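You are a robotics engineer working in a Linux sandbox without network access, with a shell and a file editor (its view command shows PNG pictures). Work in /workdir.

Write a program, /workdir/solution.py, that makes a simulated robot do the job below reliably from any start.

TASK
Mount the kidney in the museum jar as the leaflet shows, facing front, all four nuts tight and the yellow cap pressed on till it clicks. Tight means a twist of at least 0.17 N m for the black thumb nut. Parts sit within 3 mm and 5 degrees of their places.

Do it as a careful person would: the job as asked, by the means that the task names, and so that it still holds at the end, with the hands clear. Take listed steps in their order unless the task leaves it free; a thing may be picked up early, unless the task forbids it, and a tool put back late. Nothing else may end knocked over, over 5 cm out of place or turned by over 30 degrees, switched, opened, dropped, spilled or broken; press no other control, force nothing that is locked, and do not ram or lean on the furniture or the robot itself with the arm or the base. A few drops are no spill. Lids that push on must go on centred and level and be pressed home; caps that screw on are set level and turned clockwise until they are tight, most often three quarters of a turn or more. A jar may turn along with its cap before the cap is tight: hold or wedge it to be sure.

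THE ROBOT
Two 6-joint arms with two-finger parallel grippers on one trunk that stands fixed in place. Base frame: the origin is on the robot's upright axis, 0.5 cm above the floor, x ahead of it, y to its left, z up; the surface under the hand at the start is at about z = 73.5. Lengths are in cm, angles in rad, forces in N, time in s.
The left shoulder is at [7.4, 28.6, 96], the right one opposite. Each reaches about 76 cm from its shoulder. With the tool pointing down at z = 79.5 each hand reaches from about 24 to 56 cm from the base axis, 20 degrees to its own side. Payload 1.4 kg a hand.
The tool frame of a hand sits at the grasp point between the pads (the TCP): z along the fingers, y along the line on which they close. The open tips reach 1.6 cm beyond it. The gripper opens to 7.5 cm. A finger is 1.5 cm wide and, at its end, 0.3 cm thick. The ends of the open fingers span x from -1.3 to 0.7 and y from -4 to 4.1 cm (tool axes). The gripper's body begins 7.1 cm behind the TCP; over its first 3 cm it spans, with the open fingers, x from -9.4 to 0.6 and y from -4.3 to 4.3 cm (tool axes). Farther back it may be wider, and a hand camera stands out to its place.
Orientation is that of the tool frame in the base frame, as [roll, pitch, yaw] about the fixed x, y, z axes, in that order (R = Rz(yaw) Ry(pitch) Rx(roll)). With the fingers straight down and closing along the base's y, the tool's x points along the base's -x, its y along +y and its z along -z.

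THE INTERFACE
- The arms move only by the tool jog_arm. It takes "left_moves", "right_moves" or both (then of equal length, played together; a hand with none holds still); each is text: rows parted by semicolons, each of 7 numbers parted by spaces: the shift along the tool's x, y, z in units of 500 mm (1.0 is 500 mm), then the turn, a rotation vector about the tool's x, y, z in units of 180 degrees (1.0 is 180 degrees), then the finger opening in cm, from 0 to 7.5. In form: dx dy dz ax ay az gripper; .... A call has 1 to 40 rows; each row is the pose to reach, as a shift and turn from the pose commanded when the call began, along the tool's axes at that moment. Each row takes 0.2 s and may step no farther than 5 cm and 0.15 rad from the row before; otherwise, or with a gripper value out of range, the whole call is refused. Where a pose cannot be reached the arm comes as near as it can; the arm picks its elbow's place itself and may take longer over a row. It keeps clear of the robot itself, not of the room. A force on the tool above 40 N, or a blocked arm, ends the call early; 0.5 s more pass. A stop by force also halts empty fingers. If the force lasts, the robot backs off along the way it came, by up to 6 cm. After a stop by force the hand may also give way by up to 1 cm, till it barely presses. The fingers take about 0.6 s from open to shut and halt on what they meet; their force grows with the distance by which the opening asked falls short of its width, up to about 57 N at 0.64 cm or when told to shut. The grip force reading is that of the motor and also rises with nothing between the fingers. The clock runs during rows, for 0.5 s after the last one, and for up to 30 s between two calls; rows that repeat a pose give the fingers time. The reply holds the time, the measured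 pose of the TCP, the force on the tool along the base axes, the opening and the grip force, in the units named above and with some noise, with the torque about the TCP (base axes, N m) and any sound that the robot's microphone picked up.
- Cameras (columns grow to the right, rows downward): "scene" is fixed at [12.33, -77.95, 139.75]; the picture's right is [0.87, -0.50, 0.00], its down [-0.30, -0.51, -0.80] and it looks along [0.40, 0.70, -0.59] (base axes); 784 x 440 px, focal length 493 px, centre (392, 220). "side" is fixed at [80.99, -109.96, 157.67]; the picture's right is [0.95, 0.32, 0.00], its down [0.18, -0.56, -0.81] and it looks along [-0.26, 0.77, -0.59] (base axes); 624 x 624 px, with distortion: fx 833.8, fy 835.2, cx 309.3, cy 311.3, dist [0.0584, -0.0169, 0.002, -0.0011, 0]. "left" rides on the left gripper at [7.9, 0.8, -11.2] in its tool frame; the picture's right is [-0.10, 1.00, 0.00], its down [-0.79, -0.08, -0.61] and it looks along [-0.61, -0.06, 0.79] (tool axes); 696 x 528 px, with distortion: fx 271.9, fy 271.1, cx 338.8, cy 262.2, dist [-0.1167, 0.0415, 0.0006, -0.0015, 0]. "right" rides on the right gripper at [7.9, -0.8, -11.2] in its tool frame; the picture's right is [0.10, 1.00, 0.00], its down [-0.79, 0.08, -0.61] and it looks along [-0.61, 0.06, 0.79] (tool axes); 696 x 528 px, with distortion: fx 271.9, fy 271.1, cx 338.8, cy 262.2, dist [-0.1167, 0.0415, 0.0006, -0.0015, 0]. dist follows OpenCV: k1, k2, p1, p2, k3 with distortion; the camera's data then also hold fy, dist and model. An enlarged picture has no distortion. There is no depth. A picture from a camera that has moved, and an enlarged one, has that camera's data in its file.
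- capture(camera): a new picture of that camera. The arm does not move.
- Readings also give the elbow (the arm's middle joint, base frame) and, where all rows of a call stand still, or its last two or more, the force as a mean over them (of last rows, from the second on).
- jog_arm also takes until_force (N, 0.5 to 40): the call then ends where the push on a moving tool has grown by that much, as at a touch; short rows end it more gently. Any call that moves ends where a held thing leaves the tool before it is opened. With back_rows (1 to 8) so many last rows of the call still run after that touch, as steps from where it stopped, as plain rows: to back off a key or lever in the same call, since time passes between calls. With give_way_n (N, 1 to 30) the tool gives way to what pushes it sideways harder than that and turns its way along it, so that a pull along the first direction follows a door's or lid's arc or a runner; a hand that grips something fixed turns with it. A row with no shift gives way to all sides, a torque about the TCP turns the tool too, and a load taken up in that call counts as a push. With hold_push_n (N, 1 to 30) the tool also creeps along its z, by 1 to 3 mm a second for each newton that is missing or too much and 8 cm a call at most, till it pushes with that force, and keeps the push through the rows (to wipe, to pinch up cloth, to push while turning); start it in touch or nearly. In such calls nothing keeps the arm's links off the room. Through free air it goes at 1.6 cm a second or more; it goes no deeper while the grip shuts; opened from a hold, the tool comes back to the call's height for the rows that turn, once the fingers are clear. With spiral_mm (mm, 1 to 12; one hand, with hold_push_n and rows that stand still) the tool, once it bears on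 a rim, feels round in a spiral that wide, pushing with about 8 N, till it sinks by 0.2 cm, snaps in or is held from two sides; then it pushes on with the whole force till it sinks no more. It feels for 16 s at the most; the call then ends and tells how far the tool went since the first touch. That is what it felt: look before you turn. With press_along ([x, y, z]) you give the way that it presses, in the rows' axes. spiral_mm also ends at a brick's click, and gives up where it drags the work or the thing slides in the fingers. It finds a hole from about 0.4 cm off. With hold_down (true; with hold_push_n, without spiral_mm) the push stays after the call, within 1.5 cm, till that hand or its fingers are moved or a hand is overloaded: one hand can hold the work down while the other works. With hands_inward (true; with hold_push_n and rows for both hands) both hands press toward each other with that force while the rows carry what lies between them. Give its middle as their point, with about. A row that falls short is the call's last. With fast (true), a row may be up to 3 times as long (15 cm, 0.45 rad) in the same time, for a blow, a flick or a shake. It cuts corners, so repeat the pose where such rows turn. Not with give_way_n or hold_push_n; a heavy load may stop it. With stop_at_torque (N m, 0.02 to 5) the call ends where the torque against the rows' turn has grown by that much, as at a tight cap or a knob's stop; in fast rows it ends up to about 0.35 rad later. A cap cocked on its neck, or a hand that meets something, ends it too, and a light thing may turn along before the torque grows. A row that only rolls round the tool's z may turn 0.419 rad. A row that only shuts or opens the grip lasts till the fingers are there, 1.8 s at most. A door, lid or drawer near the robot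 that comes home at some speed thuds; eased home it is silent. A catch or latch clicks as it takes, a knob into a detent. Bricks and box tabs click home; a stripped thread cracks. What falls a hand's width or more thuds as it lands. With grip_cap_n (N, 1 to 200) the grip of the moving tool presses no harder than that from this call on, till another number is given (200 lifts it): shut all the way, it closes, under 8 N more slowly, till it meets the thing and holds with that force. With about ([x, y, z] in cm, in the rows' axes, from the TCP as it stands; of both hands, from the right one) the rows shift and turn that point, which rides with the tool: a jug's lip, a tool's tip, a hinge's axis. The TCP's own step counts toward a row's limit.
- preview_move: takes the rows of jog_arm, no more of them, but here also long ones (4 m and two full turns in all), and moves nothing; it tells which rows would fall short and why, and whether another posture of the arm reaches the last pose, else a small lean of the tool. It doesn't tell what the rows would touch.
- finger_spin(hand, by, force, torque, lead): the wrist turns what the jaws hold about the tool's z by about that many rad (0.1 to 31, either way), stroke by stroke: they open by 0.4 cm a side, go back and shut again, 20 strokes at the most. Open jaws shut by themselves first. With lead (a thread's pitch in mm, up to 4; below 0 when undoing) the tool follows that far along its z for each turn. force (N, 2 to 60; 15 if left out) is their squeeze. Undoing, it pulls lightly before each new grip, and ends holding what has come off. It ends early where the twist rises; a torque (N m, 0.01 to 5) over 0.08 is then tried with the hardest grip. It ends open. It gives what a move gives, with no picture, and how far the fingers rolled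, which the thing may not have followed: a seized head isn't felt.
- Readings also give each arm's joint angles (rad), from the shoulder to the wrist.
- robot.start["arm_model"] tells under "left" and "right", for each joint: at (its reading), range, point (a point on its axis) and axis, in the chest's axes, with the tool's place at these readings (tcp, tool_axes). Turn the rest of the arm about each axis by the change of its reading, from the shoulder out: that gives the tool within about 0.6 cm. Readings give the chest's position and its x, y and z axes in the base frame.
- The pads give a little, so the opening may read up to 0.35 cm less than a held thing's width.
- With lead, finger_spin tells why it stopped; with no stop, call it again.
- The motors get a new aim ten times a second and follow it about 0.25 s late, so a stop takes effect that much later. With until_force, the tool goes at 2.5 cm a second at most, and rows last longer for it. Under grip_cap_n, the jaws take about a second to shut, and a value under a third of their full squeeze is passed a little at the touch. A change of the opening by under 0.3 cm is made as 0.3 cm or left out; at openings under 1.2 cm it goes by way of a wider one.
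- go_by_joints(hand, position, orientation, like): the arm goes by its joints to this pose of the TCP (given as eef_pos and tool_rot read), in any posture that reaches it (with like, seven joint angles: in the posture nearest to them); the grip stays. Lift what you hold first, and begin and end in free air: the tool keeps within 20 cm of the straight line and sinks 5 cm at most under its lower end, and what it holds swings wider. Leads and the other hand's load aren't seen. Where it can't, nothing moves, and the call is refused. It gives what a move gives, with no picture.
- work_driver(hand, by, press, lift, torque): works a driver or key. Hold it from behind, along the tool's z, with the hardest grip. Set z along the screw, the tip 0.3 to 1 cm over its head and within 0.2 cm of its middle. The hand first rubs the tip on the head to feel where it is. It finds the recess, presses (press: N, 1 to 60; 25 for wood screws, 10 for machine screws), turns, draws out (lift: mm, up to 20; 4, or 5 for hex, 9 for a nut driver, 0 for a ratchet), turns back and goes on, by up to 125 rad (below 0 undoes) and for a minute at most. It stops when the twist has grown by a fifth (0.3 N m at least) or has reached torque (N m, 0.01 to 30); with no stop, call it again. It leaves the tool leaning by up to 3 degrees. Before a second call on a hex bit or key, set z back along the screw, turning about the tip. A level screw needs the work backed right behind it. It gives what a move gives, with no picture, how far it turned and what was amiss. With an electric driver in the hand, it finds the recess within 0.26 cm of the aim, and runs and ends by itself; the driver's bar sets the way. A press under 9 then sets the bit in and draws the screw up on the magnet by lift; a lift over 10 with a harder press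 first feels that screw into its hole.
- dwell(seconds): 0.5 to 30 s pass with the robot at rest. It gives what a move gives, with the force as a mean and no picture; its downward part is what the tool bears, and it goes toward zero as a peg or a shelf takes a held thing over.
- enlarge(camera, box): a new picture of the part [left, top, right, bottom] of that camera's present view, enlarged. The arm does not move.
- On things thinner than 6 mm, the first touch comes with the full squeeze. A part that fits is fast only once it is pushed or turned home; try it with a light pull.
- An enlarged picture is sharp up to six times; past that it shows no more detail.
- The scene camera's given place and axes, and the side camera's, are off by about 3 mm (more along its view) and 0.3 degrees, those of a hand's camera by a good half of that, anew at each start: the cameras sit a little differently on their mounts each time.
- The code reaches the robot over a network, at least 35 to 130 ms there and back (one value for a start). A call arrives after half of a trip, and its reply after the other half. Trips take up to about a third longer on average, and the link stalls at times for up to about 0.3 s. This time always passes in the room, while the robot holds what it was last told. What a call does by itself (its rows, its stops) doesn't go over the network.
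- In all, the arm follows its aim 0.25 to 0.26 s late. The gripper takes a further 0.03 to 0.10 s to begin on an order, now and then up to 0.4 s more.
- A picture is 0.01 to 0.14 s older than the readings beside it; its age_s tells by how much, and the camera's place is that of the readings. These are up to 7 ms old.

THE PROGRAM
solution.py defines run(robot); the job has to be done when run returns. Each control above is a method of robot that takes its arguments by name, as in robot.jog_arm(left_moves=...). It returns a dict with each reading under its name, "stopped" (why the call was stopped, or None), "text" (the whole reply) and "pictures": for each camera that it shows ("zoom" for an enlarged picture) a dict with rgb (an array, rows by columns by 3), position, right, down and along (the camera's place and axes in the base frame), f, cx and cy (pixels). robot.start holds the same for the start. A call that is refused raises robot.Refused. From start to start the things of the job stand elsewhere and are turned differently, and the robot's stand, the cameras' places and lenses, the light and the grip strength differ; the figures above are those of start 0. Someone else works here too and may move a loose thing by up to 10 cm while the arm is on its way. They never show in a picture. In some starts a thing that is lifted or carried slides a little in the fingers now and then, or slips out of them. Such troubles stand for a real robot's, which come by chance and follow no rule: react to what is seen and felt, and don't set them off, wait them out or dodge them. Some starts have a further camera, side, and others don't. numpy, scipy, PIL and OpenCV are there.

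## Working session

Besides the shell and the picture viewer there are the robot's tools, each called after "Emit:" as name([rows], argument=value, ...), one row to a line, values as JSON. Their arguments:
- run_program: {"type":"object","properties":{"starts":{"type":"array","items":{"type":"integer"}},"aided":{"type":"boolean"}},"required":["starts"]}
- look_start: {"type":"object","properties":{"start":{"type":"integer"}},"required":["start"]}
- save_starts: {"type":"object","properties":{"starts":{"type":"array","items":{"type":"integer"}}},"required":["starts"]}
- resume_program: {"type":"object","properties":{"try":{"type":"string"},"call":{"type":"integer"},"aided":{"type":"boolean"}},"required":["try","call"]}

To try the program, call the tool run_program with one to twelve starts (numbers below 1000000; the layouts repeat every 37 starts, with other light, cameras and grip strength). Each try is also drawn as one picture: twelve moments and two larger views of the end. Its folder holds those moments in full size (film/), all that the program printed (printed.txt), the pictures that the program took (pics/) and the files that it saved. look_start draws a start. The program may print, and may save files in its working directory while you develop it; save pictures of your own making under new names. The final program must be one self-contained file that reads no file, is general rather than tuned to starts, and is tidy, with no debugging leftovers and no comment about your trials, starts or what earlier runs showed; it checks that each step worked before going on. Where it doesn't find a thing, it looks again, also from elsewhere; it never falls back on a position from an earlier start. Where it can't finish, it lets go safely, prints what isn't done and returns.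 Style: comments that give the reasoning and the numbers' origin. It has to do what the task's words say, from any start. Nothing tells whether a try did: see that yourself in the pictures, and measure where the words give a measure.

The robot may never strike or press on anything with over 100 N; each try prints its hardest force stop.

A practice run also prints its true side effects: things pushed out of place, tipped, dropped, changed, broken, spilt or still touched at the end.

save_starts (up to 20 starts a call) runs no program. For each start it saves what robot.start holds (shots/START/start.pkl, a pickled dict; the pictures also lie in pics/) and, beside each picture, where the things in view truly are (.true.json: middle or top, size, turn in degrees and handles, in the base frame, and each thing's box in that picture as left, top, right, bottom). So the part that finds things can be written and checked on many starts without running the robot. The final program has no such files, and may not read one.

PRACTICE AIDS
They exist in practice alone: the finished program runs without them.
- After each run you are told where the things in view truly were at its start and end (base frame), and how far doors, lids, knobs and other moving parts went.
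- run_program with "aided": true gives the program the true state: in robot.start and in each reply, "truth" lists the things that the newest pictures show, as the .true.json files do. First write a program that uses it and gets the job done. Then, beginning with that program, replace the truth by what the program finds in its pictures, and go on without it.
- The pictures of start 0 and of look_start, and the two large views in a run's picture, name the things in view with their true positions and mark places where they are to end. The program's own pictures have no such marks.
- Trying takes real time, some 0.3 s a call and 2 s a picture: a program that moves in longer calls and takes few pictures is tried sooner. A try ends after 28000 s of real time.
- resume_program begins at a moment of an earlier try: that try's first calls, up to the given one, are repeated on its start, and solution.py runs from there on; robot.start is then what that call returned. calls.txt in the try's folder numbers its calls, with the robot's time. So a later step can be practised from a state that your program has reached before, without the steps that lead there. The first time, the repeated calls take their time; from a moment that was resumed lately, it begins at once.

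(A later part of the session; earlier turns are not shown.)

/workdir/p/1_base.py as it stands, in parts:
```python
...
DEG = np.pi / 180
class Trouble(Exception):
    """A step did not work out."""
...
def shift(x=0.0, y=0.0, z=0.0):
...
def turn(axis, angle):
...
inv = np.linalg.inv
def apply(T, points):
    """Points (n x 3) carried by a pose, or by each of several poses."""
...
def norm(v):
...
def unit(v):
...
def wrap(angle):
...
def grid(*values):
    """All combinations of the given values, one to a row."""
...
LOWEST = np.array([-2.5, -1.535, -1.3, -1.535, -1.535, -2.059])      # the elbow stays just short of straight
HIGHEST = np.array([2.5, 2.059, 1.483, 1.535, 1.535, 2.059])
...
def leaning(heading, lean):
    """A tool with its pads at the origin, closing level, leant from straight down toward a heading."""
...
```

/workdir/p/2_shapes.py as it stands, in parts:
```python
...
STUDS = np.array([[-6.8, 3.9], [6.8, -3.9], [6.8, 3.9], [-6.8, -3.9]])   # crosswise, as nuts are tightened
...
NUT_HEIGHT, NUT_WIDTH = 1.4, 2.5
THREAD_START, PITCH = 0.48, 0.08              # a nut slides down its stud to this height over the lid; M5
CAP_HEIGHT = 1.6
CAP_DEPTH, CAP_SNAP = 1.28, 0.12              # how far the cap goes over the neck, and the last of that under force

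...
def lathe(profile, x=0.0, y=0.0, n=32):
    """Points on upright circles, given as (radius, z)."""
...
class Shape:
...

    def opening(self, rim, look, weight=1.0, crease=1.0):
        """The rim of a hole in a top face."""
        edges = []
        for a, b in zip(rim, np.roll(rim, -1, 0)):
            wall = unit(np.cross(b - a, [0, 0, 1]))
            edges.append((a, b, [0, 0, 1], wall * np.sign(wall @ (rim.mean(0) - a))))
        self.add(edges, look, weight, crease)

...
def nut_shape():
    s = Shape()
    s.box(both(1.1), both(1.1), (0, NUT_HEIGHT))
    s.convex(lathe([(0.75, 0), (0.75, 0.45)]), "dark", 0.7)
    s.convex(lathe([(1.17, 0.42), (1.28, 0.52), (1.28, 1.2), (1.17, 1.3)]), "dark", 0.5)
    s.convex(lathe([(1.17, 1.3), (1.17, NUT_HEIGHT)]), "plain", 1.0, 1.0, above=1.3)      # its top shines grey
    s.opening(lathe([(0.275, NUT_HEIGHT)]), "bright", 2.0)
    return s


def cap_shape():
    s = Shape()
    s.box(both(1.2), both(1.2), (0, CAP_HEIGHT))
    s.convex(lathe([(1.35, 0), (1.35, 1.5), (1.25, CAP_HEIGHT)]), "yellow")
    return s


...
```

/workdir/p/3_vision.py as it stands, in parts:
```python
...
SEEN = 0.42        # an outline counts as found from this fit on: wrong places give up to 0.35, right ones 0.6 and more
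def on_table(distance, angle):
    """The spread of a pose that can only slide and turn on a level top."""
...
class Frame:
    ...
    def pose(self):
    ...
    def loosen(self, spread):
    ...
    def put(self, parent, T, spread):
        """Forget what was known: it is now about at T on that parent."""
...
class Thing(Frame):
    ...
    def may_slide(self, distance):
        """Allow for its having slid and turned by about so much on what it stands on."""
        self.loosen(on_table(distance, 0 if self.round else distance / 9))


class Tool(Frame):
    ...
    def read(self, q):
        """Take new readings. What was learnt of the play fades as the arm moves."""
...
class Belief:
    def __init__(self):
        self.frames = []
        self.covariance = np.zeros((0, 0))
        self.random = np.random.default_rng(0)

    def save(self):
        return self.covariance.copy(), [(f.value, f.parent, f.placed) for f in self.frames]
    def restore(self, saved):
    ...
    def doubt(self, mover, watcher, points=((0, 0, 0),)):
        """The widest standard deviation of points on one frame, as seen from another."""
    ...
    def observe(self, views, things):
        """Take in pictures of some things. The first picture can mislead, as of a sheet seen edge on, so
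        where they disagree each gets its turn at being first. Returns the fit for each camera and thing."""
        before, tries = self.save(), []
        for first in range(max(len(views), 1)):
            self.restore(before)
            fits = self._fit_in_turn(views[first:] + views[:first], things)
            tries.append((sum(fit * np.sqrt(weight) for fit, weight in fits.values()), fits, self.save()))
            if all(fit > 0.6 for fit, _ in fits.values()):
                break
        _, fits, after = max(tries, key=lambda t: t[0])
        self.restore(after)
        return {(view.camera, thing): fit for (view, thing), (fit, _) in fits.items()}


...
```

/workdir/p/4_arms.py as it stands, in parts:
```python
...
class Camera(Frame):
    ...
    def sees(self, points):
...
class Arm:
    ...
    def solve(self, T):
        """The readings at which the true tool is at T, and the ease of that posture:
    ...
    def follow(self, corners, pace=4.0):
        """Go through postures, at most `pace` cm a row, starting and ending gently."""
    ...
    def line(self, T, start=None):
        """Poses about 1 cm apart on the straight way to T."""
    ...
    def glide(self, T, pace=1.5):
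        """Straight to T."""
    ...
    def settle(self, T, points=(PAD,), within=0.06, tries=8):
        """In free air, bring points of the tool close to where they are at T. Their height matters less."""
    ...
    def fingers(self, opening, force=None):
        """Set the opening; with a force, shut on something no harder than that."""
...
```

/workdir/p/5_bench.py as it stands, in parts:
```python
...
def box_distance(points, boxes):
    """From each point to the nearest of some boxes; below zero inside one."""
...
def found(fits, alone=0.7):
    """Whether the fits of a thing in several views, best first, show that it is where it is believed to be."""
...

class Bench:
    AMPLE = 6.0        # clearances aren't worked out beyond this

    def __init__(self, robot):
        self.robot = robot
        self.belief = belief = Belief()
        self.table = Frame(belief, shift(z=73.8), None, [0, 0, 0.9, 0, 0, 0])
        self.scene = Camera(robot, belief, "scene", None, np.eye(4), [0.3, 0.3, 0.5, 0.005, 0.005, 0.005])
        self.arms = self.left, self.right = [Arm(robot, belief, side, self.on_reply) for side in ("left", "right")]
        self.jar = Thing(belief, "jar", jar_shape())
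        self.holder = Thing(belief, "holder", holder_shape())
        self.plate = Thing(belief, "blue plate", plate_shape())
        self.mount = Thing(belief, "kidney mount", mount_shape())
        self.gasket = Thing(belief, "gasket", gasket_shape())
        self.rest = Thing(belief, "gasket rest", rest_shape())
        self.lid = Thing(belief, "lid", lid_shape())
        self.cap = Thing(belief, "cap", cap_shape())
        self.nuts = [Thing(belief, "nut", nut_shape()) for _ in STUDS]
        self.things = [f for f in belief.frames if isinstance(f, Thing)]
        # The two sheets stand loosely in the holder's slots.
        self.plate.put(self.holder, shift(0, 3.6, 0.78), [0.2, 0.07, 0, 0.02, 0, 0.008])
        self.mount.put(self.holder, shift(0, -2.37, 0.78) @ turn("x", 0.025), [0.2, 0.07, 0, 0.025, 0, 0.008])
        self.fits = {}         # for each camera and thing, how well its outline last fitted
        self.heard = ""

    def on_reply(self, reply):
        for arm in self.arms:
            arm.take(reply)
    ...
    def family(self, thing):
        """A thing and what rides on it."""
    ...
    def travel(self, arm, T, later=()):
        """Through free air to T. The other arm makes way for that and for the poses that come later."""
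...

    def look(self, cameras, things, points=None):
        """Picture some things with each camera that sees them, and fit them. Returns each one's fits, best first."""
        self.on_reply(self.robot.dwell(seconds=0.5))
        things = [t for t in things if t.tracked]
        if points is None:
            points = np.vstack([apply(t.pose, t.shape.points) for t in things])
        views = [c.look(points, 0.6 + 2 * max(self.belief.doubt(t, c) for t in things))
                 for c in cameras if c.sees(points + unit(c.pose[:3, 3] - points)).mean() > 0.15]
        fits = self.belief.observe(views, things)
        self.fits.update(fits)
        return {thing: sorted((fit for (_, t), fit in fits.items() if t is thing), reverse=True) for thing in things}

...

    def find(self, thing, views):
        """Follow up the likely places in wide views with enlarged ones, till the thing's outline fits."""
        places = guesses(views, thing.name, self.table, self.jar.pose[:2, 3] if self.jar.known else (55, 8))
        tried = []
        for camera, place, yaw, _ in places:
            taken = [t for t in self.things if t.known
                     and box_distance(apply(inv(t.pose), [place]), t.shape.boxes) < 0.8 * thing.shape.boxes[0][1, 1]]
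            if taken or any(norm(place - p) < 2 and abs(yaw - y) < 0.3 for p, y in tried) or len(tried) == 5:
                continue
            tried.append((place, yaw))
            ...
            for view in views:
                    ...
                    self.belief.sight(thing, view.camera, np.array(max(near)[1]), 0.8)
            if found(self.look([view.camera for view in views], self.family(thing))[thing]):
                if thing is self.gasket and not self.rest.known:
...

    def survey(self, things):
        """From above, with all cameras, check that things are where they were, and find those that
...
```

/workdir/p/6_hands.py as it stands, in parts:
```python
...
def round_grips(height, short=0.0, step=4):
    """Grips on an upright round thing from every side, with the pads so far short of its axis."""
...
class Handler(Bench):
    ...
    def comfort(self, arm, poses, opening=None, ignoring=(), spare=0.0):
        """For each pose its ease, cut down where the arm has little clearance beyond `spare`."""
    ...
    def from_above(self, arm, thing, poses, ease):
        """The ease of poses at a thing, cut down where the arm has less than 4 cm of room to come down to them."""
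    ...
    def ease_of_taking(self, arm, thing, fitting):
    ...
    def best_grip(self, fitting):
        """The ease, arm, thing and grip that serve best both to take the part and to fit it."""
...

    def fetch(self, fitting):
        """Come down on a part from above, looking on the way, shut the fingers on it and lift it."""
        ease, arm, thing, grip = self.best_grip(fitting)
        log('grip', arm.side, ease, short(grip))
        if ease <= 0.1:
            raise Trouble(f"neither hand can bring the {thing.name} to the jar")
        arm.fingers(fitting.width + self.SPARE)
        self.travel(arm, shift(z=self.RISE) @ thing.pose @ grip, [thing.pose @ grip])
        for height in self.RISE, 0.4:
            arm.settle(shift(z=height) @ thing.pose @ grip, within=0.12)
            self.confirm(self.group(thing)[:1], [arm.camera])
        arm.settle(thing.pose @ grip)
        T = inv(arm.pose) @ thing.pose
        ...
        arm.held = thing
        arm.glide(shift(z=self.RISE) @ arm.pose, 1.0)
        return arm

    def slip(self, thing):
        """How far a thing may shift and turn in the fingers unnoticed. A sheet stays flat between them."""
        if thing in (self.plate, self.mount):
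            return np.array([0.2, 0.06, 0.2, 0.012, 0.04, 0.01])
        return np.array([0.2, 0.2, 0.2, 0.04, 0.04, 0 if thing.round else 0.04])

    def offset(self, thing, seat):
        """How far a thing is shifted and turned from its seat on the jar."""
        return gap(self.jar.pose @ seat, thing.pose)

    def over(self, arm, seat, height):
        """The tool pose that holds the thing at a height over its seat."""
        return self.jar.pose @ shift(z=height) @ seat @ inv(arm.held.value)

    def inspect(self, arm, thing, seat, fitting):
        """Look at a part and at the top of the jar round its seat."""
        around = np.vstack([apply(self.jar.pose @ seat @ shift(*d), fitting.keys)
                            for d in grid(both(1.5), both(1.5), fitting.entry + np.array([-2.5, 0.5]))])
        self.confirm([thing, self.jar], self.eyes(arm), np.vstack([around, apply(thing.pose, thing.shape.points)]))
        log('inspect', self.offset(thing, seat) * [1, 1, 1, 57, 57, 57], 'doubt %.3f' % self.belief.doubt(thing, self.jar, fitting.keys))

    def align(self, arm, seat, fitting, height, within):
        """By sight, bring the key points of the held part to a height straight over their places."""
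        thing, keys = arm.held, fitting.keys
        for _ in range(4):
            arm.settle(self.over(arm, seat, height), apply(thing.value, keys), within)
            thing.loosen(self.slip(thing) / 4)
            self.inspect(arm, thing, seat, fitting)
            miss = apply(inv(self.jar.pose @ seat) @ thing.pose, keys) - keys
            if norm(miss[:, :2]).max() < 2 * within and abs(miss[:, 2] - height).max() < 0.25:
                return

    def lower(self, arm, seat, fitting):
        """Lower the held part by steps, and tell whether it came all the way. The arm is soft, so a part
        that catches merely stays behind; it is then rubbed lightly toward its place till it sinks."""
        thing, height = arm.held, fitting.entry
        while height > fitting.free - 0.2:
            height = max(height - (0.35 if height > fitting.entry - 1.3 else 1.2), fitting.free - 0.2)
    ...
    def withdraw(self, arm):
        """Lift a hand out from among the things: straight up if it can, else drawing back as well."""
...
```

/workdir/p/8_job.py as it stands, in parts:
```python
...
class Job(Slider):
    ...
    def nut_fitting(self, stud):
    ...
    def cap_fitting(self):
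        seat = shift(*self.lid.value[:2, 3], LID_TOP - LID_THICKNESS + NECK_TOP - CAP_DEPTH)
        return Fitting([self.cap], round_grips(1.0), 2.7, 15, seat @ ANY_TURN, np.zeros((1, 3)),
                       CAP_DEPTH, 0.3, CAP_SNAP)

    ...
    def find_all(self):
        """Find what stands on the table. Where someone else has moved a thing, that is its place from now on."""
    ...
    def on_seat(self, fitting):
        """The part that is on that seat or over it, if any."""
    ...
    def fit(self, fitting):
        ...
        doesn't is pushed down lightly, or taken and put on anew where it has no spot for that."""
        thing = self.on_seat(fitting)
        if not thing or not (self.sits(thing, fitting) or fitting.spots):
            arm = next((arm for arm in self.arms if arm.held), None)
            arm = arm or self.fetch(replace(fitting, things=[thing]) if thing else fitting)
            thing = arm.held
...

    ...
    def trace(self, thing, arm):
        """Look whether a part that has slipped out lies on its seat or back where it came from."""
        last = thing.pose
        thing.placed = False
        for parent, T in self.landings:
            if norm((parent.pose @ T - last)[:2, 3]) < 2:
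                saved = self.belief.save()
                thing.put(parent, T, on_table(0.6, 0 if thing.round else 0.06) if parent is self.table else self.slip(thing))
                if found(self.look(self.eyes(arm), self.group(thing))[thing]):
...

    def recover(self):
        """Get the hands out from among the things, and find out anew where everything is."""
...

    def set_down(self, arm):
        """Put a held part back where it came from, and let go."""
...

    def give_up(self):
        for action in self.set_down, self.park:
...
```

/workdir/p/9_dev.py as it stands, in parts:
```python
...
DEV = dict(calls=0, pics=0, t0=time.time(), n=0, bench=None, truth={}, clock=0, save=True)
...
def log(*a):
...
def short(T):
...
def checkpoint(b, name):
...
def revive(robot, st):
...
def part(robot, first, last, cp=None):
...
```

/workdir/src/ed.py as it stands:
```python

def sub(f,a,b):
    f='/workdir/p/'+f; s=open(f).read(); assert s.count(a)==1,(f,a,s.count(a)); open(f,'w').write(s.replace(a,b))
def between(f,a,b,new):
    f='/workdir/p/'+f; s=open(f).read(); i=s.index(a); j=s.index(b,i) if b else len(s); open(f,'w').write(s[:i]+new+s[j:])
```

View /workdir/v/m.jpg

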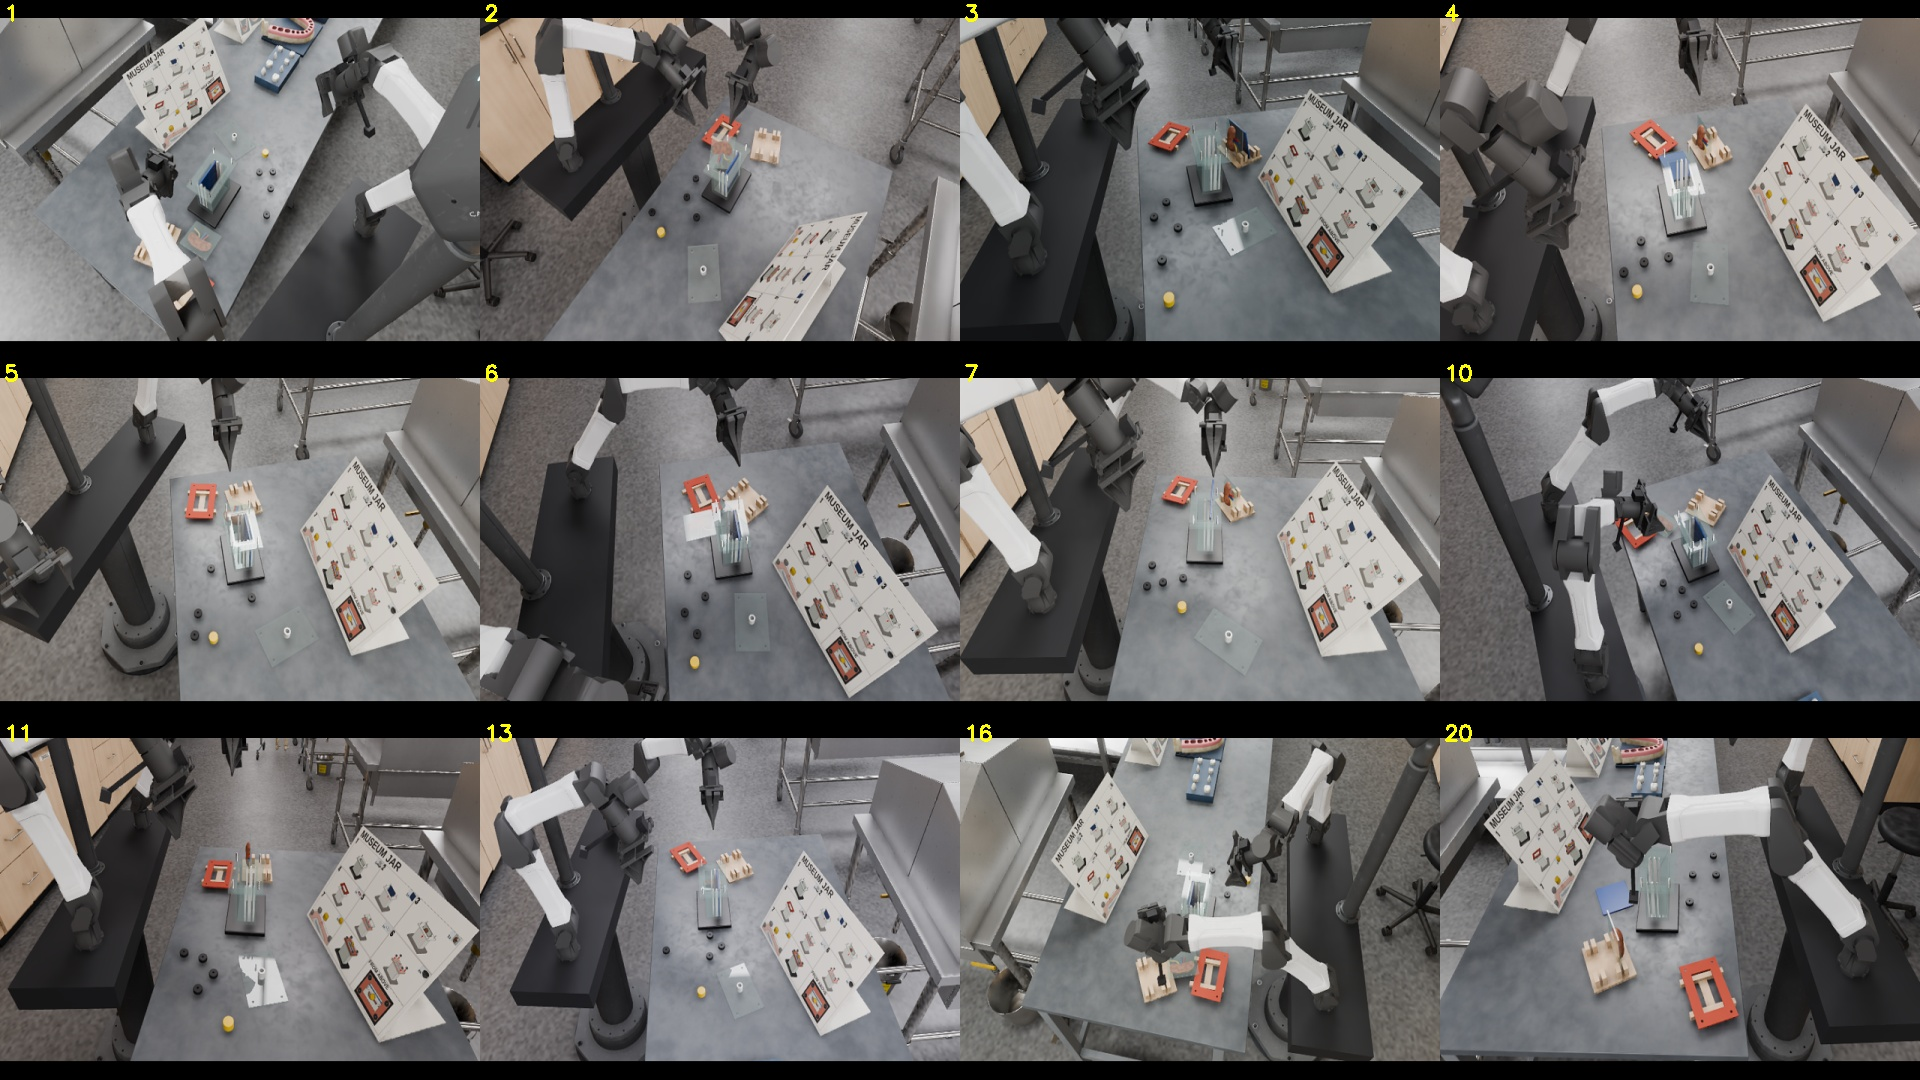

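```bash
cd /workdir && cp -r p p_047 && python - <<'E'
import sys; sys.path.insert(0,'src')
from ed import sub
sub('2_shapes.py','''    def opening(self, rim, look, weight=1.0, crease=1.0):
        """The rim of a hole in a top face."""''','''    def opening(self, rim, look, weight=1.0, crease=1.0, facing=1):
        """The rim of a hole in a face that faces up (1) or down (-1)."""''')
sub('2_shapes.py','edges.append((a, b, [0, 0, 1], wall','edges.append((a, b, [0, 0, facing], wall')
sub('2_shapes.py','''(1.25, CAP_HEIGHT)]), "yellow")
''','''(1.25, CAP_HEIGHT)]), "yellow")
    s.opening(lathe([(1.03, 0)]), "plain", facing=-1)
''')
sub('2_shapes.py','CAP_HEIGHT = 1.6\n','CAP_HEIGHT, CAP_WIDTH = 1.6, 2.7\n')
sub('8_job.py','round_grips(1.0), 2.7, 15','round_grips(1.0), CAP_WIDTH, 15')
sub('3_vision.py','''        self.loosen(on_table(distance, 0 if self.round else distance / 9))
''','''        R = self.value[:3, :3]
        ways = block_diag(R.T, R.T) * on_table(distance, distance * (norm(R[:2, 2]) / 2 if self.round else 1 / 9))
        self.belief.covariance[np.ix_(self.slots, self.slots)] += ways @ ways.T
''')
sub('5_bench.py','''    def look(self, cameras, things, points=None):
        """Picture some things with each camera that sees them, and fit them. Returns each one's fits, best first."""
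        self.on_reply(self.robot.dwell(seconds=0.5))
        things = [t for t in things if t.tracked]
        if points is None:
            points = np.vstack([apply(t.pose, t.shape.points) for t in things])
        views = [c.look(points, 0.6 + 2 * max(self.belief.doubt(t, c) for t in things))
                 for c in cameras if c.sees(points + unit(c.pose[:3, 3] - points)).mean() > 0.15]
        fits = self.belief.observe(views, things)
''','''    def pictures(self, cameras, things, points=None):
        """Views of some things, or of these points of them, by each camera that sees them."""
        self.on_reply(self.robot.dwell(seconds=0.5))
        if points is None:
            points = np.vstack([apply(t.pose, t.shape.points) for t in things])
        return [c.look(points, 0.6 + 2 * max(self.belief.doubt(t, c) for t in things))
                for c in cameras if c.sees(points + unit(c.pose[:3, 3] - points)).mean() > 0.15]

    def look(self, cameras, things, points=None):
        """Picture some things and fit them. Returns each one's fits, best first."""
        things = [t for t in things if t.tracked]
        fits = self.belief.observe(self.pictures(cameras, things, points), things)
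''')
sub('5_bench.py','''    def find(self, thing, views):''','''    def tell_lie(self, thing, cameras):
        """A round part may have landed upside down or on its side: take the lie that explains the most edges."""
        views, saved, tries = self.pictures(cameras, [thing]), self.belief.save(), []
        for yaw, tilt in [(0, 0), (0, np.pi), *grid(np.arange(8) * np.pi / 4, [np.pi / 2])]:
            self.belief.restore(saved)
            thing.put(self.table, lying(thing, thing.value[:2, 3], yaw, tilt), np.zeros(6))
            thing.may_slide(0.6)
            self.belief.observe(views, [thing])
            tries.append((self.belief.evidence, self.belief.save()))
        log('lies', np.array([t[0] for t in tries]))
        self.belief.restore(max(tries, key=lambda t: t[0])[1])

    def find(self, thing, views):''')
sub('5_bench.py','''            if found(self.look([view.camera for view in views], self.family(thing))[thing]):''','''            cameras = [view.camera for view in views]
            if thing.round and self.tumbled:
                self.tell_lie(thing, cameras)
            if found(self.look(cameras, self.family(thing))[thing]):''')
sub('5_bench.py','''        self.heard = ""

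''','''        self.heard = ""
        self.tumbled = False   # whether something has fallen, so that parts may no longer stand upright

''')
sub('5_bench.py','''class Bench:''','''def lying(thing, place, yaw, tilt):
    """The pose on the table of a round part with its middle over a place, tilted toward a yaw."""
    T = turn("z", yaw) @ turn("y", tilt) @ shift(z=-MIDDLE)
    return shift(*place, -apply(T, thing.shape.edges[:, :3])[:, 2].min()) @ T


class Bench:''')
sub('2_shapes.py','''CAP_DEPTH, CAP_SNAP''','''MIDDLE = 0.9                                  # the height of the middle of a nut's head, and about that of the cap's
CAP_DEPTH, CAP_SNAP''')
sub('3_vision.py','''        _, fits, after = max(tries, key=lambda t: t[0])
        self.restore(after)
        return {(view''','''        self.evidence, fits, after = max(tries, key=lambda t: t[0])
        self.restore(after)
        return {(view''')
sub('3_vision.py','''        self.random = np.random.default_rng(0)
''','''        self.random = np.random.default_rng(0)
        self.evidence = 0.0        # how much the outlines explained of the last pictures
''')
sub('6_hands.py','''    def fetch(self, fitting):
        """Come down on a part from above, looking on the way, shut the fingers on it and lift it."""
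        ease, arm, thing, grip = self.best_grip(fitting)
        log('grip', arm.side, ease, short(grip))
        if ease <= 0.1:
            raise Trouble(f"neither hand can bring the {thing.name} to the jar")
        arm.fingers''','''    def fetch(self, fitting):
        """Take up a part so that it can be fitted. Returns the arm that holds it."""
        ease, arm, thing, grip = self.best_grip(fitting)
        log('grip', arm.side, ease, short(grip))
        if ease <= 0.1:
            raise Trouble(f"neither hand can bring the {thing.name} to the jar")
        self.take_up(arm, thing, grip, fitting)
        return arm

    def take_up(self, arm, thing, grip, fitting):
        """Come down on a part from above, looking on the way, shut the fingers on it and lift it."""
        arm.fingers''')
sub('6_hands.py','''        arm.glide(shift(z=self.RISE) @ arm.pose, 1.0)
        return arm
''','''        arm.glide(shift(z=self.RISE) @ arm.pose, 1.0)

    def set_down(self, arm):
        """Put a held part back where it came from, and let go. The fingers open only a little at first, lest it roll."""
        if arm.held:
            parent, T = self.landings[0]
            tool = parent.pose @ T @ inv(arm.held.value)
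            self.travel(arm, shift(z=self.RISE) @ tool)
            arm.settle(shift(z=self.RISE) @ tool, within=0.12)
            arm.glide(tool, 0.7)
            arm.held.put(parent, T, self.slip(arm.held))
            arm.held = None
        for _ in range(2):
            arm.fingers(min(arm.width + 0.6, 7.5))
        self.withdraw(arm)

    def turning_place(self, arm, thing, leans, opening):
        """The free place before the robot, the heading and the leans at which a hand can tilt farthest."""
        places = grid(np.arange(33, 46, 4), np.arange(-28, 29, 4), np.arange(-180, 180, 20) * DEG)
        x, y, heading = places.T[..., None]
        poses = self.table.pose @ shift(x, y, MIDDLE) @ leaning(heading, leans)
        fair = np.array([self.from_above(arm, thing, T, self.comfort(arm, T, opening, [thing], 0.5)) > self.EASY for T in poses])
        best = (fair.sum(1) - norm(places[:, :2] - thing.pose[:2, 3]) / 30).argmax()
        return places[best, :2], places[best, 2], leans[fair[best]]

    def tip_up(self, thing, fitting):
        """Take up a round part that has fallen over, and set it down nearer to upright. Between its body
        meeting the table and its camera doing so, a hand tilts by just about a quarter turn."""
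        axis, leans, options = thing.pose[:3, 2], np.arange(-34, 51, 6) * DEG, []
        headings = np.arange(24) * 15 * DEG if axis[2] < -0.7 else np.arctan2(axis[1], axis[0]) + np.array([0, np.pi])
        heading, lean = grid(headings, leans).T
        grips = inv(thing.pose) @ shift(*apply(thing.pose, [(0, 0, MIDDLE)])[0, :2], self.table.pose[2, 3] + 1.0) @ leaning(heading, lean)
        tilt = np.arctan2(axis[0] * np.cos(heading) + axis[1] * np.sin(heading), axis[2])
        for arm in self.arms:
            ease = self.ease_of_taking(arm, thing, replace(fitting, grips=grips))
            place, yaw, last_leans = self.turning_place(arm, thing, leans, fitting.width + self.SPARE)
            for i in np.flatnonzero(ease > 0.3):
                for last in wrap(tilt[i] + lean[i] - last_leans):
                    quarters = round(last / (np.pi / 2))
                    askew = abs(last - quarters * np.pi / 2)
                    if askew < (17 if quarters else 28) * DEG:      # it then falls onto that side
                        options.append((abs(quarters) + askew - 0.05 * min(ease[i], 3), arm, grips[i], lying(thing, place, yaw, last)))
        if not options:
            raise Trouble(f"neither hand can set the {thing.name} upright")
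        cost, arm, grip, T = min(options, key=lambda option: option[0])
        log('tip', thing.name, cost, arm.side, short(thing.pose @ grip), short(T))
        self.take_up(arm, thing, grip, fitting)
        self.landings = [(self.table, T)]
        self.set_down(arm)
        thing.placed = False
        self.survey([thing])
''')
s=open('p/8_job.py').read()
a=s.index('    def set_down(self, arm):'); b=s.index('    def give_up')
open('p/8_job.py','w').write(s[:a]+s[b:])
sub('8_job.py','''        thing = self.on_seat(fitting)
        if not thing or''','''        thing = self.on_seat(fitting)
        if not thing:
            self.set_upright(fitting)
        if not thing or''')
sub('8_job.py','''    def recover(self):''','''    def set_upright(self, fitting):
        for arm in self.arms:
            if arm.held and self.landings[0][1][2, 2] < 0.99:      # a mishap came while it was being turned over
                self.set_down(arm)
        for thing in fitting.things:
            for _ in range(5):
                if thing.parent is self.table and thing.value[2, 2] < 0.9:
                    self.tip_up(thing, fitting)

    def recover(self):''')
sub('8_job.py','''        """Look whether a part that has slipped out lies on its seat or back where it came from."""
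        last = thing.pose
        thing.placed = False
        for parent, T in self.landings:
            if norm((parent.pose @ T - last)[:2, 3]) < 2:
                saved = self.belief.save()
                thing.put(parent, T, on_table(0.6, 0 if thing.round else 0.06) if parent is self.table else self.slip(thing))''','''        """Look whether a part that has slipped out has dropped onto its seat or back into its slot."""
        last = thing.pose
        thing.placed, self.tumbled = False, True
        for parent, T in self.landings:
            if parent is not self.table and norm((parent.pose @ T - last)[:2, 3]) < 2:
                saved = self.belief.save()
                thing.put(parent, T, self.slip(thing))''')
E
cat > t4.py <<'E'
def run(robot):
    import zlib
    rng=np.random.default_rng(zlib.crc32(robot.start['text'].encode()))
    b=part(robot,0,1)
    for t in [b.cap]+b.nuts[:3]:
        f=replace(b.cap_fitting() if t is b.cap else b.nut_fitting(STUDS[0]),things=[t],seats=b.nut_fitting(STUDS[0]).seats)
        try:
            arm=b.fetch(f)
            q=arm.solve(arm.line(shift(*rng.normal(size=2),5)@arm.pose@turn('y',rng.uniform(-0.9,0.5))))[0].clip(LOWEST,HIGHEST)
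            arm.follow(q); arm.held=None; t.placed=False
            with suppress(Trouble): arm.fingers(4)
        except Trouble as e: print(e)
    b.on_reply(b.robot.dwell(seconds=3))
    checkpoint(b,'drop'); print('call',DEV['calls'])
    b.tumbled=True
    try: b.find_all()
    except Trouble as e: print(e)
    for t in [b.cap]+b.nuts: print(t.name,t.placed,short(t.value))
    checkpoint(b,'found'); print('call',DEV['calls'])
E
./mk t4.py
```

```text
(no output)
```

Emit:
run_program(starts=[1,2,5,6], aided=true)

```text
start 1: the program ran to its end; ended at 110 s after 100 calls; force stops 2, the hardest at 40 N; side effects: jar nut2 on the floor; picture: runs/050_start1/film.png
truly, at the start (base frame, cm): blue backing plate middle [60.4, 19.0, 80.7], turned -66.0 degrees; kidney mount middle [53.9, 16.1, 80.7], turned -66.0 degrees; red fibre gasket middle [38.1, 20.3, 75.9], turned -87.0 degrees; clear jar lid middle [65.1, -30.7, 75.8], turned 169.0 degrees; black thumb nut middle [34.9, -16.2, 75.0], turned 149.0 degrees; black thumb nut middle [40.0, -24.8, 75.0], turned -8.0 degrees; black thumb nut middle [47.5, -26.7, 75.0], turned -2.0 degrees; black thumb nut middle [43.7, -30.6, 75.0], turned -1.0 degrees; yellow filler cap middle [51.1, -34.7, 75.1], turned 16.0 degrees; gasket rest middle [38.1, 20.3, 75.0], turned -87.0 degrees; museum jar middle [53.6, -7.4, 82.7], turned -79.0 degrees; plate holder middle [57.1, 17.5, 76.0], turned -66.0 degrees
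truly, at the end (base frame, cm): blue backing plate middle [60.4, 19.0, 80.7], turned -66.0 degrees; kidney mount middle [53.9, 16.1, 80.7], turned -66.0 degrees; red fibre gasket middle [38.1, 20.3, 75.9], turned -87.0 degrees; clear jar lid middle [65.1, -30.7, 75.8], turned 169.0 degrees; black thumb nut middle [34.9, -16.2, 75.0], turned 149.0 degrees; black thumb nut middle [36.8, -26.0, 75.0], turned -6.0 degrees; black thumb nut middle [52.3, -27.7, 1.5], turned -70.0 degrees; black thumb nut middle [43.3, -30.4, 75.0], turned -6.0 degrees; yellow filler cap middle [61.5, -38.1, 75.1], turned 15.0 degrees; museum jar middle [53.6, -7.4, 82.7], turned -79.0 degrees; gasket rest middle [38.1, 20.3, 75.0], turned -87.0 degrees
the right arm stopped in row 4 (right hand): the force on the tool passed its limit at 40 N (the readings are from after the stop); the commanded pose is now the measured one
call 98
the right arm stopped in row 4 (right hand): the force on the tool passed its limit at 40 N (the readings are from after the stop); the commanded pose is now the measured one
cap False (0.55 -0.03 1.77 | -179.7 39.9 0.2)
nut False (0.58 -0.00 1.77 | -165.4 37.6 23.0)
nut False (0.58 0.01 1.77 | 179.9 40.0 0.0)
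nut True (43.79 -30.69 -0.00 | 0.0 0.0 -180.0)
nut True (34.98 -16.31 0.00 | 0.0 0.0 180.0)
call 100

start 2: the program ran to its end; ended at 401 s after 225 calls; force stops 0; side effects: jar nut0 on the floor; picture: runs/050_start2/film.png
truly, at the start (base frame, cm): blue backing plate middle [64.3, 24.2, 79.4], turned -83.0 degrees; kidney mount middle [57.3, 23.4, 79.4], turned -83.0 degrees; red fibre gasket middle [40.3, 19.0, 74.6], turned -92.0 degrees; clear jar lid middle [62.9, -30.3, 74.4], turned -54.0 degrees; black thumb nut middle [42.1, -4.7, 73.7], turned 30.0 degrees; black thumb nut middle [35.4, -24.3, 73.7], turned -110.0 degrees; black thumb nut middle [50.9, -17.0, 73.7], turned -13.0 degrees; black thumb nut middle [43.4, -12.8, 73.7], turned -28.0 degrees; yellow filler cap middle [42.7, -28.0, 73.8], turned -36.0 degrees; gasket rest middle [40.3, 19.0, 73.7], turned -92.0 degrees; museum jar middle [54.3, -0.4, 81.4], turned -90.0 degrees; plate holder middle [60.7, 23.8, 74.7], turned -83.0 degrees; molar tooth middle [60.4, -59.7, 76.3], turned -90.0 degrees
truly, at the end (base frame, cm): 
call 127
solution.py:2318: UserWarning: Gimbal lock detected. Setting third angle to zero since it is not possible to uniquely determine all angles.
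  log('o%03d' % DEV['n'], '%.1fs' % t1, ' '.join(per), '; '.join('%s %s d%.2f' % (t.name[:6], short(t.value), norm(gap(before[t], t.value)[:3])) for t in things))
cap True (44.17 -28.12 0.00 | -0.0 0.0 -0.0)
nut True (46.65 -23.76 1.40 | -180.0 0.0 -180.0)
nut True (49.52 -18.32 0.00 | 0.0 -0.0 0.0)
nut True (28.05 -25.94 1.28 | -61.6 90.0 0.0)
nut True (35.58 -24.00 0.00 | 0.0 0.0 180.0)
call 225

start 5: the program ran to its end; ended at 625 s after 301 calls; force stops 0; side effects: jar nut0 on the floor; picture: runs/050_start5/film.png
truly, at the start (base frame, cm): blue backing plate middle [52.6, 28.0, 79.5], turned -52.0 degrees; kidney mount middle [47.0, 23.7, 79.5], turned -52.0 degrees; red fibre gasket middle [34.2, 19.4, 74.7], turned -72.0 degrees; clear jar lid middle [78.5, -15.4, 74.5], turned -133.0 degrees; black thumb nut middle [48.7, -4.5, 73.8], turned 68.0 degrees; black thumb nut middle [52.4, -25.2, 73.8], turned 125.0 degrees; black thumb nut middle [65.1, -8.8, 73.8], turned -33.0 degrees; black thumb nut middle [50.7, -19.2, 73.8], turned 12.0 degrees; yellow filler cap middle [57.9, -23.8, 73.9], turned -110.0 degrees; gasket rest middle [34.2, 19.4, 73.8], turned -72.0 degrees; plate holder middle [49.7, 25.8, 74.8], turned -52.0 degrees; museum jar middle [57.1, 3.3, 81.5], turned -60.0 degrees
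truly, at the end (base frame, cm): 
call 136
solution.py:2318: UserWarning: Gimbal lock detected. Setting third angle to zero since it is not possible to uniquely determine all angles.
  log('o%03d' % DEV['n'], '%.1fs' % t1, ' '.join(per), '; '.join('%s %s d%.2f' % (t.name[:6], short(t.value), norm(gap(before[t], t.value)[:3])) for t in things))
I can't find the nut
cap True (55.62 -22.90 0.00 | -0.0 -0.0 -0.0)
nut True (61.50 30.00 0.00 | 0.0 -0.0 -0.0)
nut True (57.84 -24.70 1.40 | -180.0 0.0 -180.0)
nut False (0.74 -0.04 1.67 | -161.0 44.9 25.8)
nut True (51.83 -25.28 -0.00 | -0.0 0.0 -180.0)
call 301

start 6: the program ran to its end; ended at 694 s after 314 calls; force stops 0; side effects: jar nut1 on the floor; picture: runs/050_start6/film.png
truly, at the start (base frame, cm): blue backing plate middle [70.9, 27.8, 80.3], turned -88.0 degrees; kidney mount middle [63.8, 27.6, 80.3], turned -88.0 degrees; red fibre gasket middle [48.0, 32.0, 75.5], turned -72.0 degrees; clear jar lid middle [59.3, -14.0, 75.3], turned -98.0 degrees; black thumb nut middle [38.3, -8.7, 74.6], turned 0.0 degrees; black thumb nut middle [41.7, -15.2, 74.6], turned -18.0 degrees; black thumb nut middle [40.2, 2.7, 74.6], turned -66.0 degrees; black thumb nut middle [45.4, -4.9, 74.6], turned 8.0 degrees; yellow filler cap middle [40.2, -22.4, 74.7], turned 103.0 degrees; gasket rest middle [48.0, 32.0, 74.6], turned -72.0 degrees; museum jar middle [55.9, 9.0, 82.2], turned -90.0 degrees; plate holder middle [67.3, 27.7, 75.6], turned -88.0 degrees
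truly, at the end (base frame, cm): 
call 119
solution.py:2318: UserWarning: Gimbal lock detected. Setting third angle to zero since it is not possible to uniquely determine all angles.
  log('o%03d' % DEV['n'], '%.1fs' % t1, ' '.join(per), '; '.join('%s %s d%.2f' % (t.name[:6], short(t.value), norm(gap(before[t], t.value)[:3])) for t in things))
cap True (43.13 -27.20 1.60 | 180.0 0.0 -180.0)
nut True (48.29 9.97 1.40 | 180.0 0.0 -180.0)
nut True (48.29 9.74 0.00 | -0.0 -0.0 0.0)
nut True (69.71 21.85 1.28 | 86.8 90.0 0.0)
nut True (40.34 2.32 -0.00 | -0.0 0.0 180.0)
call 314
```

```bash
cd /workdir && tail -12 runs/050_start1/log.txt | sed 's/  */ /g' | cut -c1-170; for s in 2 5 6; do echo == $s; grep -A1 'lies' runs/050_start$s/log.txt | grep -v '^--' | sed 's/  */ /g' | cut -c1-120 | paste - - | awk '{print}' | grep -E ':0\.[5-9]' | cut -c1-200; done
```

```text
[86 87s] o014 0.1s r:0.80 nut (40.15 -24.92 -0.00 | 0.0 0.0 180.0) d0.01
[89 89s] o015 0.1s r:0.81 nut (40.14 -24.92 -0.00 | -0.0 0.0 180.0) d0.01
[92 91s] shut 2.38
[95 97s] grip right 3.7523326078587433 (0.68 0.00 1.73 | 180.0 40.0 0.0)
[97 98s] < jog_arm stopped in row 4 (right hand): the force on the tool passed its limit at 40 N (the readings are from after the stop); the commanded pose is now the mea
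[97 98s] TROUBLE the right arm stopped in row 4 (right hand): the force on the tool passed its limit at 40 N (the readings are from after the stop); the commanded pose is
[98 99s] < dwell None ['stops so far: 1, the hardest at 40 N']
[98 99s] CHECKPOINT drop
[99 100s] < jog_arm None ['stops so far: 1, the hardest at 40 N']
[100 101s] < jog_arm stopped in row 4 (right hand): the force on the tool passed its limit at 40 N (the readings are from after the stop); the commanded pose is now the m
[100 101s] TROUBLE the right arm stopped in row 4 (right hand): the force on the tool passed its limit at 40 N (the readings are from after the stop); the commanded pose 
[100 101s] CHECKPOINT found
== 2
[157 183s] lies [22.81 15.29 9.88 7.72 9.64 9.63 6.58 8.44 7.93 11.48]	[161 193s] o035 0.2s l:0.97 r:0.97 s:0.97 cap (44.09 -28.37 0.00 | -0.0 0.0 -0.0) d0.00
[165 225s] lies [ 7.34 13.03 5.85 8.53 6.87 9.26 8.9 7.78 8.64 6.48]	[169 236s] o046 0.9s l:0.82 r:0.52 s:0.58 nut (46.56 -23.99 1.40 | -180.0 0.0 -180.0) d0.01
[173 262s] lies [23.97 5.95 5.26 6.68 8.15 8.69 8.48 7.62 8.55 9.45]	[177 272s] o057 0.2s l:0.91 r:0.89 s:0.92 nut (49.40 -18.49 0.00 | 0.0 -0.0 0.0) d0.00
[203 441s] lies [3.02 2.34 6.45 6.69 5.29 3.47 4.91 5.26 4.95 3.17]	[207 459s] o101 1.5s l:0.03 r:0.04 s:0.50 nut (29.37 -13.87 1.28 | -52.1 90.0 0.0) d0.02
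[223 524s] lies [0.83 1.33 1.23 4.61 2.55 1.17 1.53 2.17 4.08 0.8 ]	[225 527s] o123 0.1s s:0.60 nut (28.05 -25.94 1.28 | -61.6 90.0 0.0) d0.00
== 5
[166 189s] lies [18.97 13.39 5.15 8.51 11.16 10.11 6.46 11.21 8.23 10.75]	[170 198s] o034 0.2s l:0.75 r:0.87 s:0.91 cap (55.58 -22.82 0.00 | -0.0 -0.0 -0.0) d0.01
[174 222s] lies [18.78 5.33 7.09 7.76 7.87 8.61 8.07 6.38 8.99 6.74]	[178 229s] o045 0.2s l:0.93 r:0.86 s:0.96 nut (61.47 30.01 0.00 | 0.0 -0.0 -0.0) d0.01
[182 254s] lies [ 5.1 10.96 7.85 9.71 6.93 5.76 7.76 7.47 6.9 8.16]	[186 264s] o056 0.6s l:0.88 r:0.69 s:0.35 nut (57.84 -24.70 1.40 | -180.0 0.0 -180.0) d0.00
[229 454s] lies [7.92 6.04 5.53 5.72 5.15 8.37 6.28 8.04 6.86 6.07]	[233 471s] o122 2.0s l:-0.00 r:0.62 s:0.01 nut (89.87 3.77 1.28 | -118.2 90.0 0.0) d0.19
[265 598s] lies [6.7 5.67 5.06 6.68 6.38 8.85 5.88 5.57 6.7 6.66]	[269 614s] o177 1.9s l:0.17 r:0.61 s:0.12 nut (89.46 3.21 1.28 | -130.2 90.0 0.0) d0.24
== 6
[149 185s] lies [22.9 30.22 9.16 9.12 9.6 6.97 6.79 9.87 8.62 7.84]	[153 201s] o033 0.2s l:0.96 r:0.95 s:0.96 cap (42.94 -26.85 1.60 | 180.0 0.0 -180.0) d0.00
[157 233s] lies [ 6.34 10.31 6.65 8.21 4.77 7.38 7.36 7.24 8.51 8.19]	[161 249s] o044 1.5s l:0.28 r:0.49 s:0.67 nut (48.05 10.26 1.40 | 180.0 0.0 -180.0) d0.01
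[242 745s] lies [5.23 5.34 5.94 5.69 6.94 9.34 7.58 8.06 7.9 5.68]	[246 769s] o165 1.9s l:-0.02 r:0.67 s:0.09 nut (82.71 -18.33 1.28 | -99.1 90.0 0.0) d0.05
[256 828s] lies [4.21 2.72 4.61 4.61 5.21 3.98 6.51 5.32 8.36 3.01]	[260 846s] o187 2.0s l:0.64 r:0.04 s:-0.04 nut (69.35 21.89 1.28 | 85.3 90.0 0.0) d0.06
[274 916s] lies [5.41 5.43 5.27 5.68 6.04 7.89 6.91 8.4 6.35 5.99]	[278 938s] o220 2.3s l:0.51 r:0.05 s:0.05 nut (80.88 -15.38 1.28 | 130.2 90.0 0.0) d0.05
[288 998s] lies [4.94 2.65 4. 4.65 5.19 4.25 4.27 4.69 6.38 3.06]	[292 1015s] o242 1.2s l:0.90 r:0.07 s:0.08 nut (69.62 22.10 1.28 | 86.6 90.0 0.0) d0.11
[302 1051s] lies [5.15 3.99 4.3 3.46 3.63 3.64 5.06 5.65 3.89 4.12]	[306 1070s] o253 2.0s l:0.59 r:-0.11 s:0.03 nut (61.21 -1.11 1.28 | 145.8 90.0 0.0) d0.00
[310 1102s] lies [12.26 8.75 5.98 5.64 8.37 6.6 6.98 8.85 9.05 9.21]	[314 1125s] o264 1.7s l:0.54 r:0.02 s:0.61 nut (48.29 9.74 0.00 | -0.0 -0.0 0.0) d0.01
```

```bash
cd /workdir && ./m 050.2 4 400 'o046_' 'o123_s'; cp v/m.jpg v/m1.jpg; ./m 050.6 4 400 'o044_' 'o242_l'; cp v/m.jpg v/m2.jpg;  ./m 050.1 4 400 'film/08' 'film/09' 'film/10' 'film/11'; python -c "
import cv2,numpy as np
cv2.imwrite('v/m.jpg',np.vstack([cv2.imread('v/%s.jpg'%n) for n in ('m1','m2','m')]))"
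```

```text
(no output)
```

View /workdir/v/m.jpg

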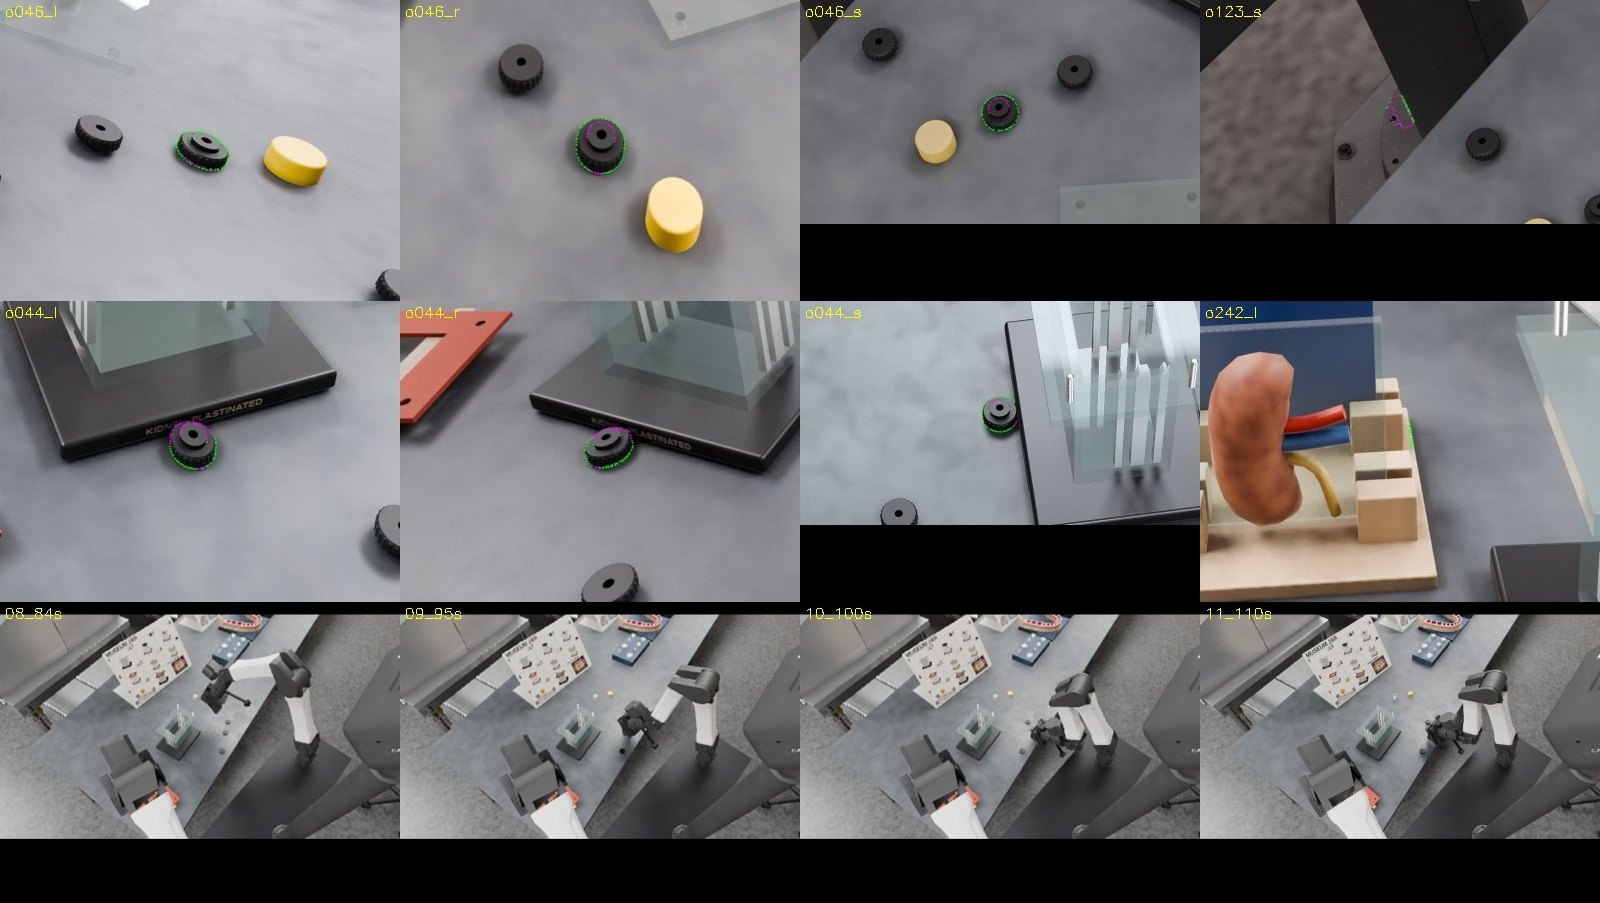

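```bash
cd /workdir && python - <<'E'
import sys; sys.path.insert(0,'src')
from ed import sub
sub('2_shapes.py','''    s.opening(lathe([(0.275, NUT_HEIGHT)]), "bright", 2.0)
''','''    s.opening(lathe([(0.275, NUT_HEIGHT)]), "bright", 2.0)
    s.opening(lathe([(0.275, 0)]), "bright", 2.0, facing=-1)
    s.opening(lathe([(0.73, 0)]), "plain", 2.0, facing=-1)      # the collar's end shines too, when it is up
''')
sub('5_bench.py','''        tried = []
        for camera, place, yaw, _ in places:
            taken = [t for t in self.things if t.known
                     and box_distance(apply(inv(t.pose), [place]), t.shape.boxes) < 0.8 * thing.shape.boxes[0][1, 1]]
            if taken or any(''','''        cameras, others, tried = [view.camera for view in views], [t for t in self.things if t.known], []

        def taken(place):
            return any(box_distance(apply(inv(t.pose), [place]), t.shape.boxes) < 0.8 * thing.shape.boxes[0][1, 1] for t in others)

        for camera, place, yaw, _ in places:
            if taken(place) or any(''')
sub('5_bench.py','''            cameras = [view.camera for view in views]
            if thing.round and self.tumbled:
                self.tell_lie(thing, cameras)
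            if found(self.look(cameras, self.family(thing))[thing]):''','''            fallen = thing.round and self.tumbled
            if fallen:
                self.tell_lie(thing, cameras)
            fits = self.look(cameras, self.family(thing))[thing]
            # Of many lies, one may fit one picture by chance.
            if found(fits) and not (fallen and sum(fit > SEEN for fit in fits) < 2) and not taken([*thing.pose[:2, 3], place[2]]):''')
E
cat > t5.py <<'E'
import warnings; warnings.simplefilter('ignore')
def run(robot):
    b=revive(robot,'/workdir/runs/050_start6/cp_drop.pkl'); b.tumbled=True
    b.survey([b.cap,b.nuts[0]])
    for t,f in (b.cap,b.cap_fitting()),(b.nuts[0],replace(b.nut_fitting(STUDS[0]),things=[b.nuts[0]])):
        try: b.set_upright(f)
        except Trouble as e: print(e); break
        print(t.name,t.placed,short(t.value))
E
./mk t5.py
```

```text
(no output)
```

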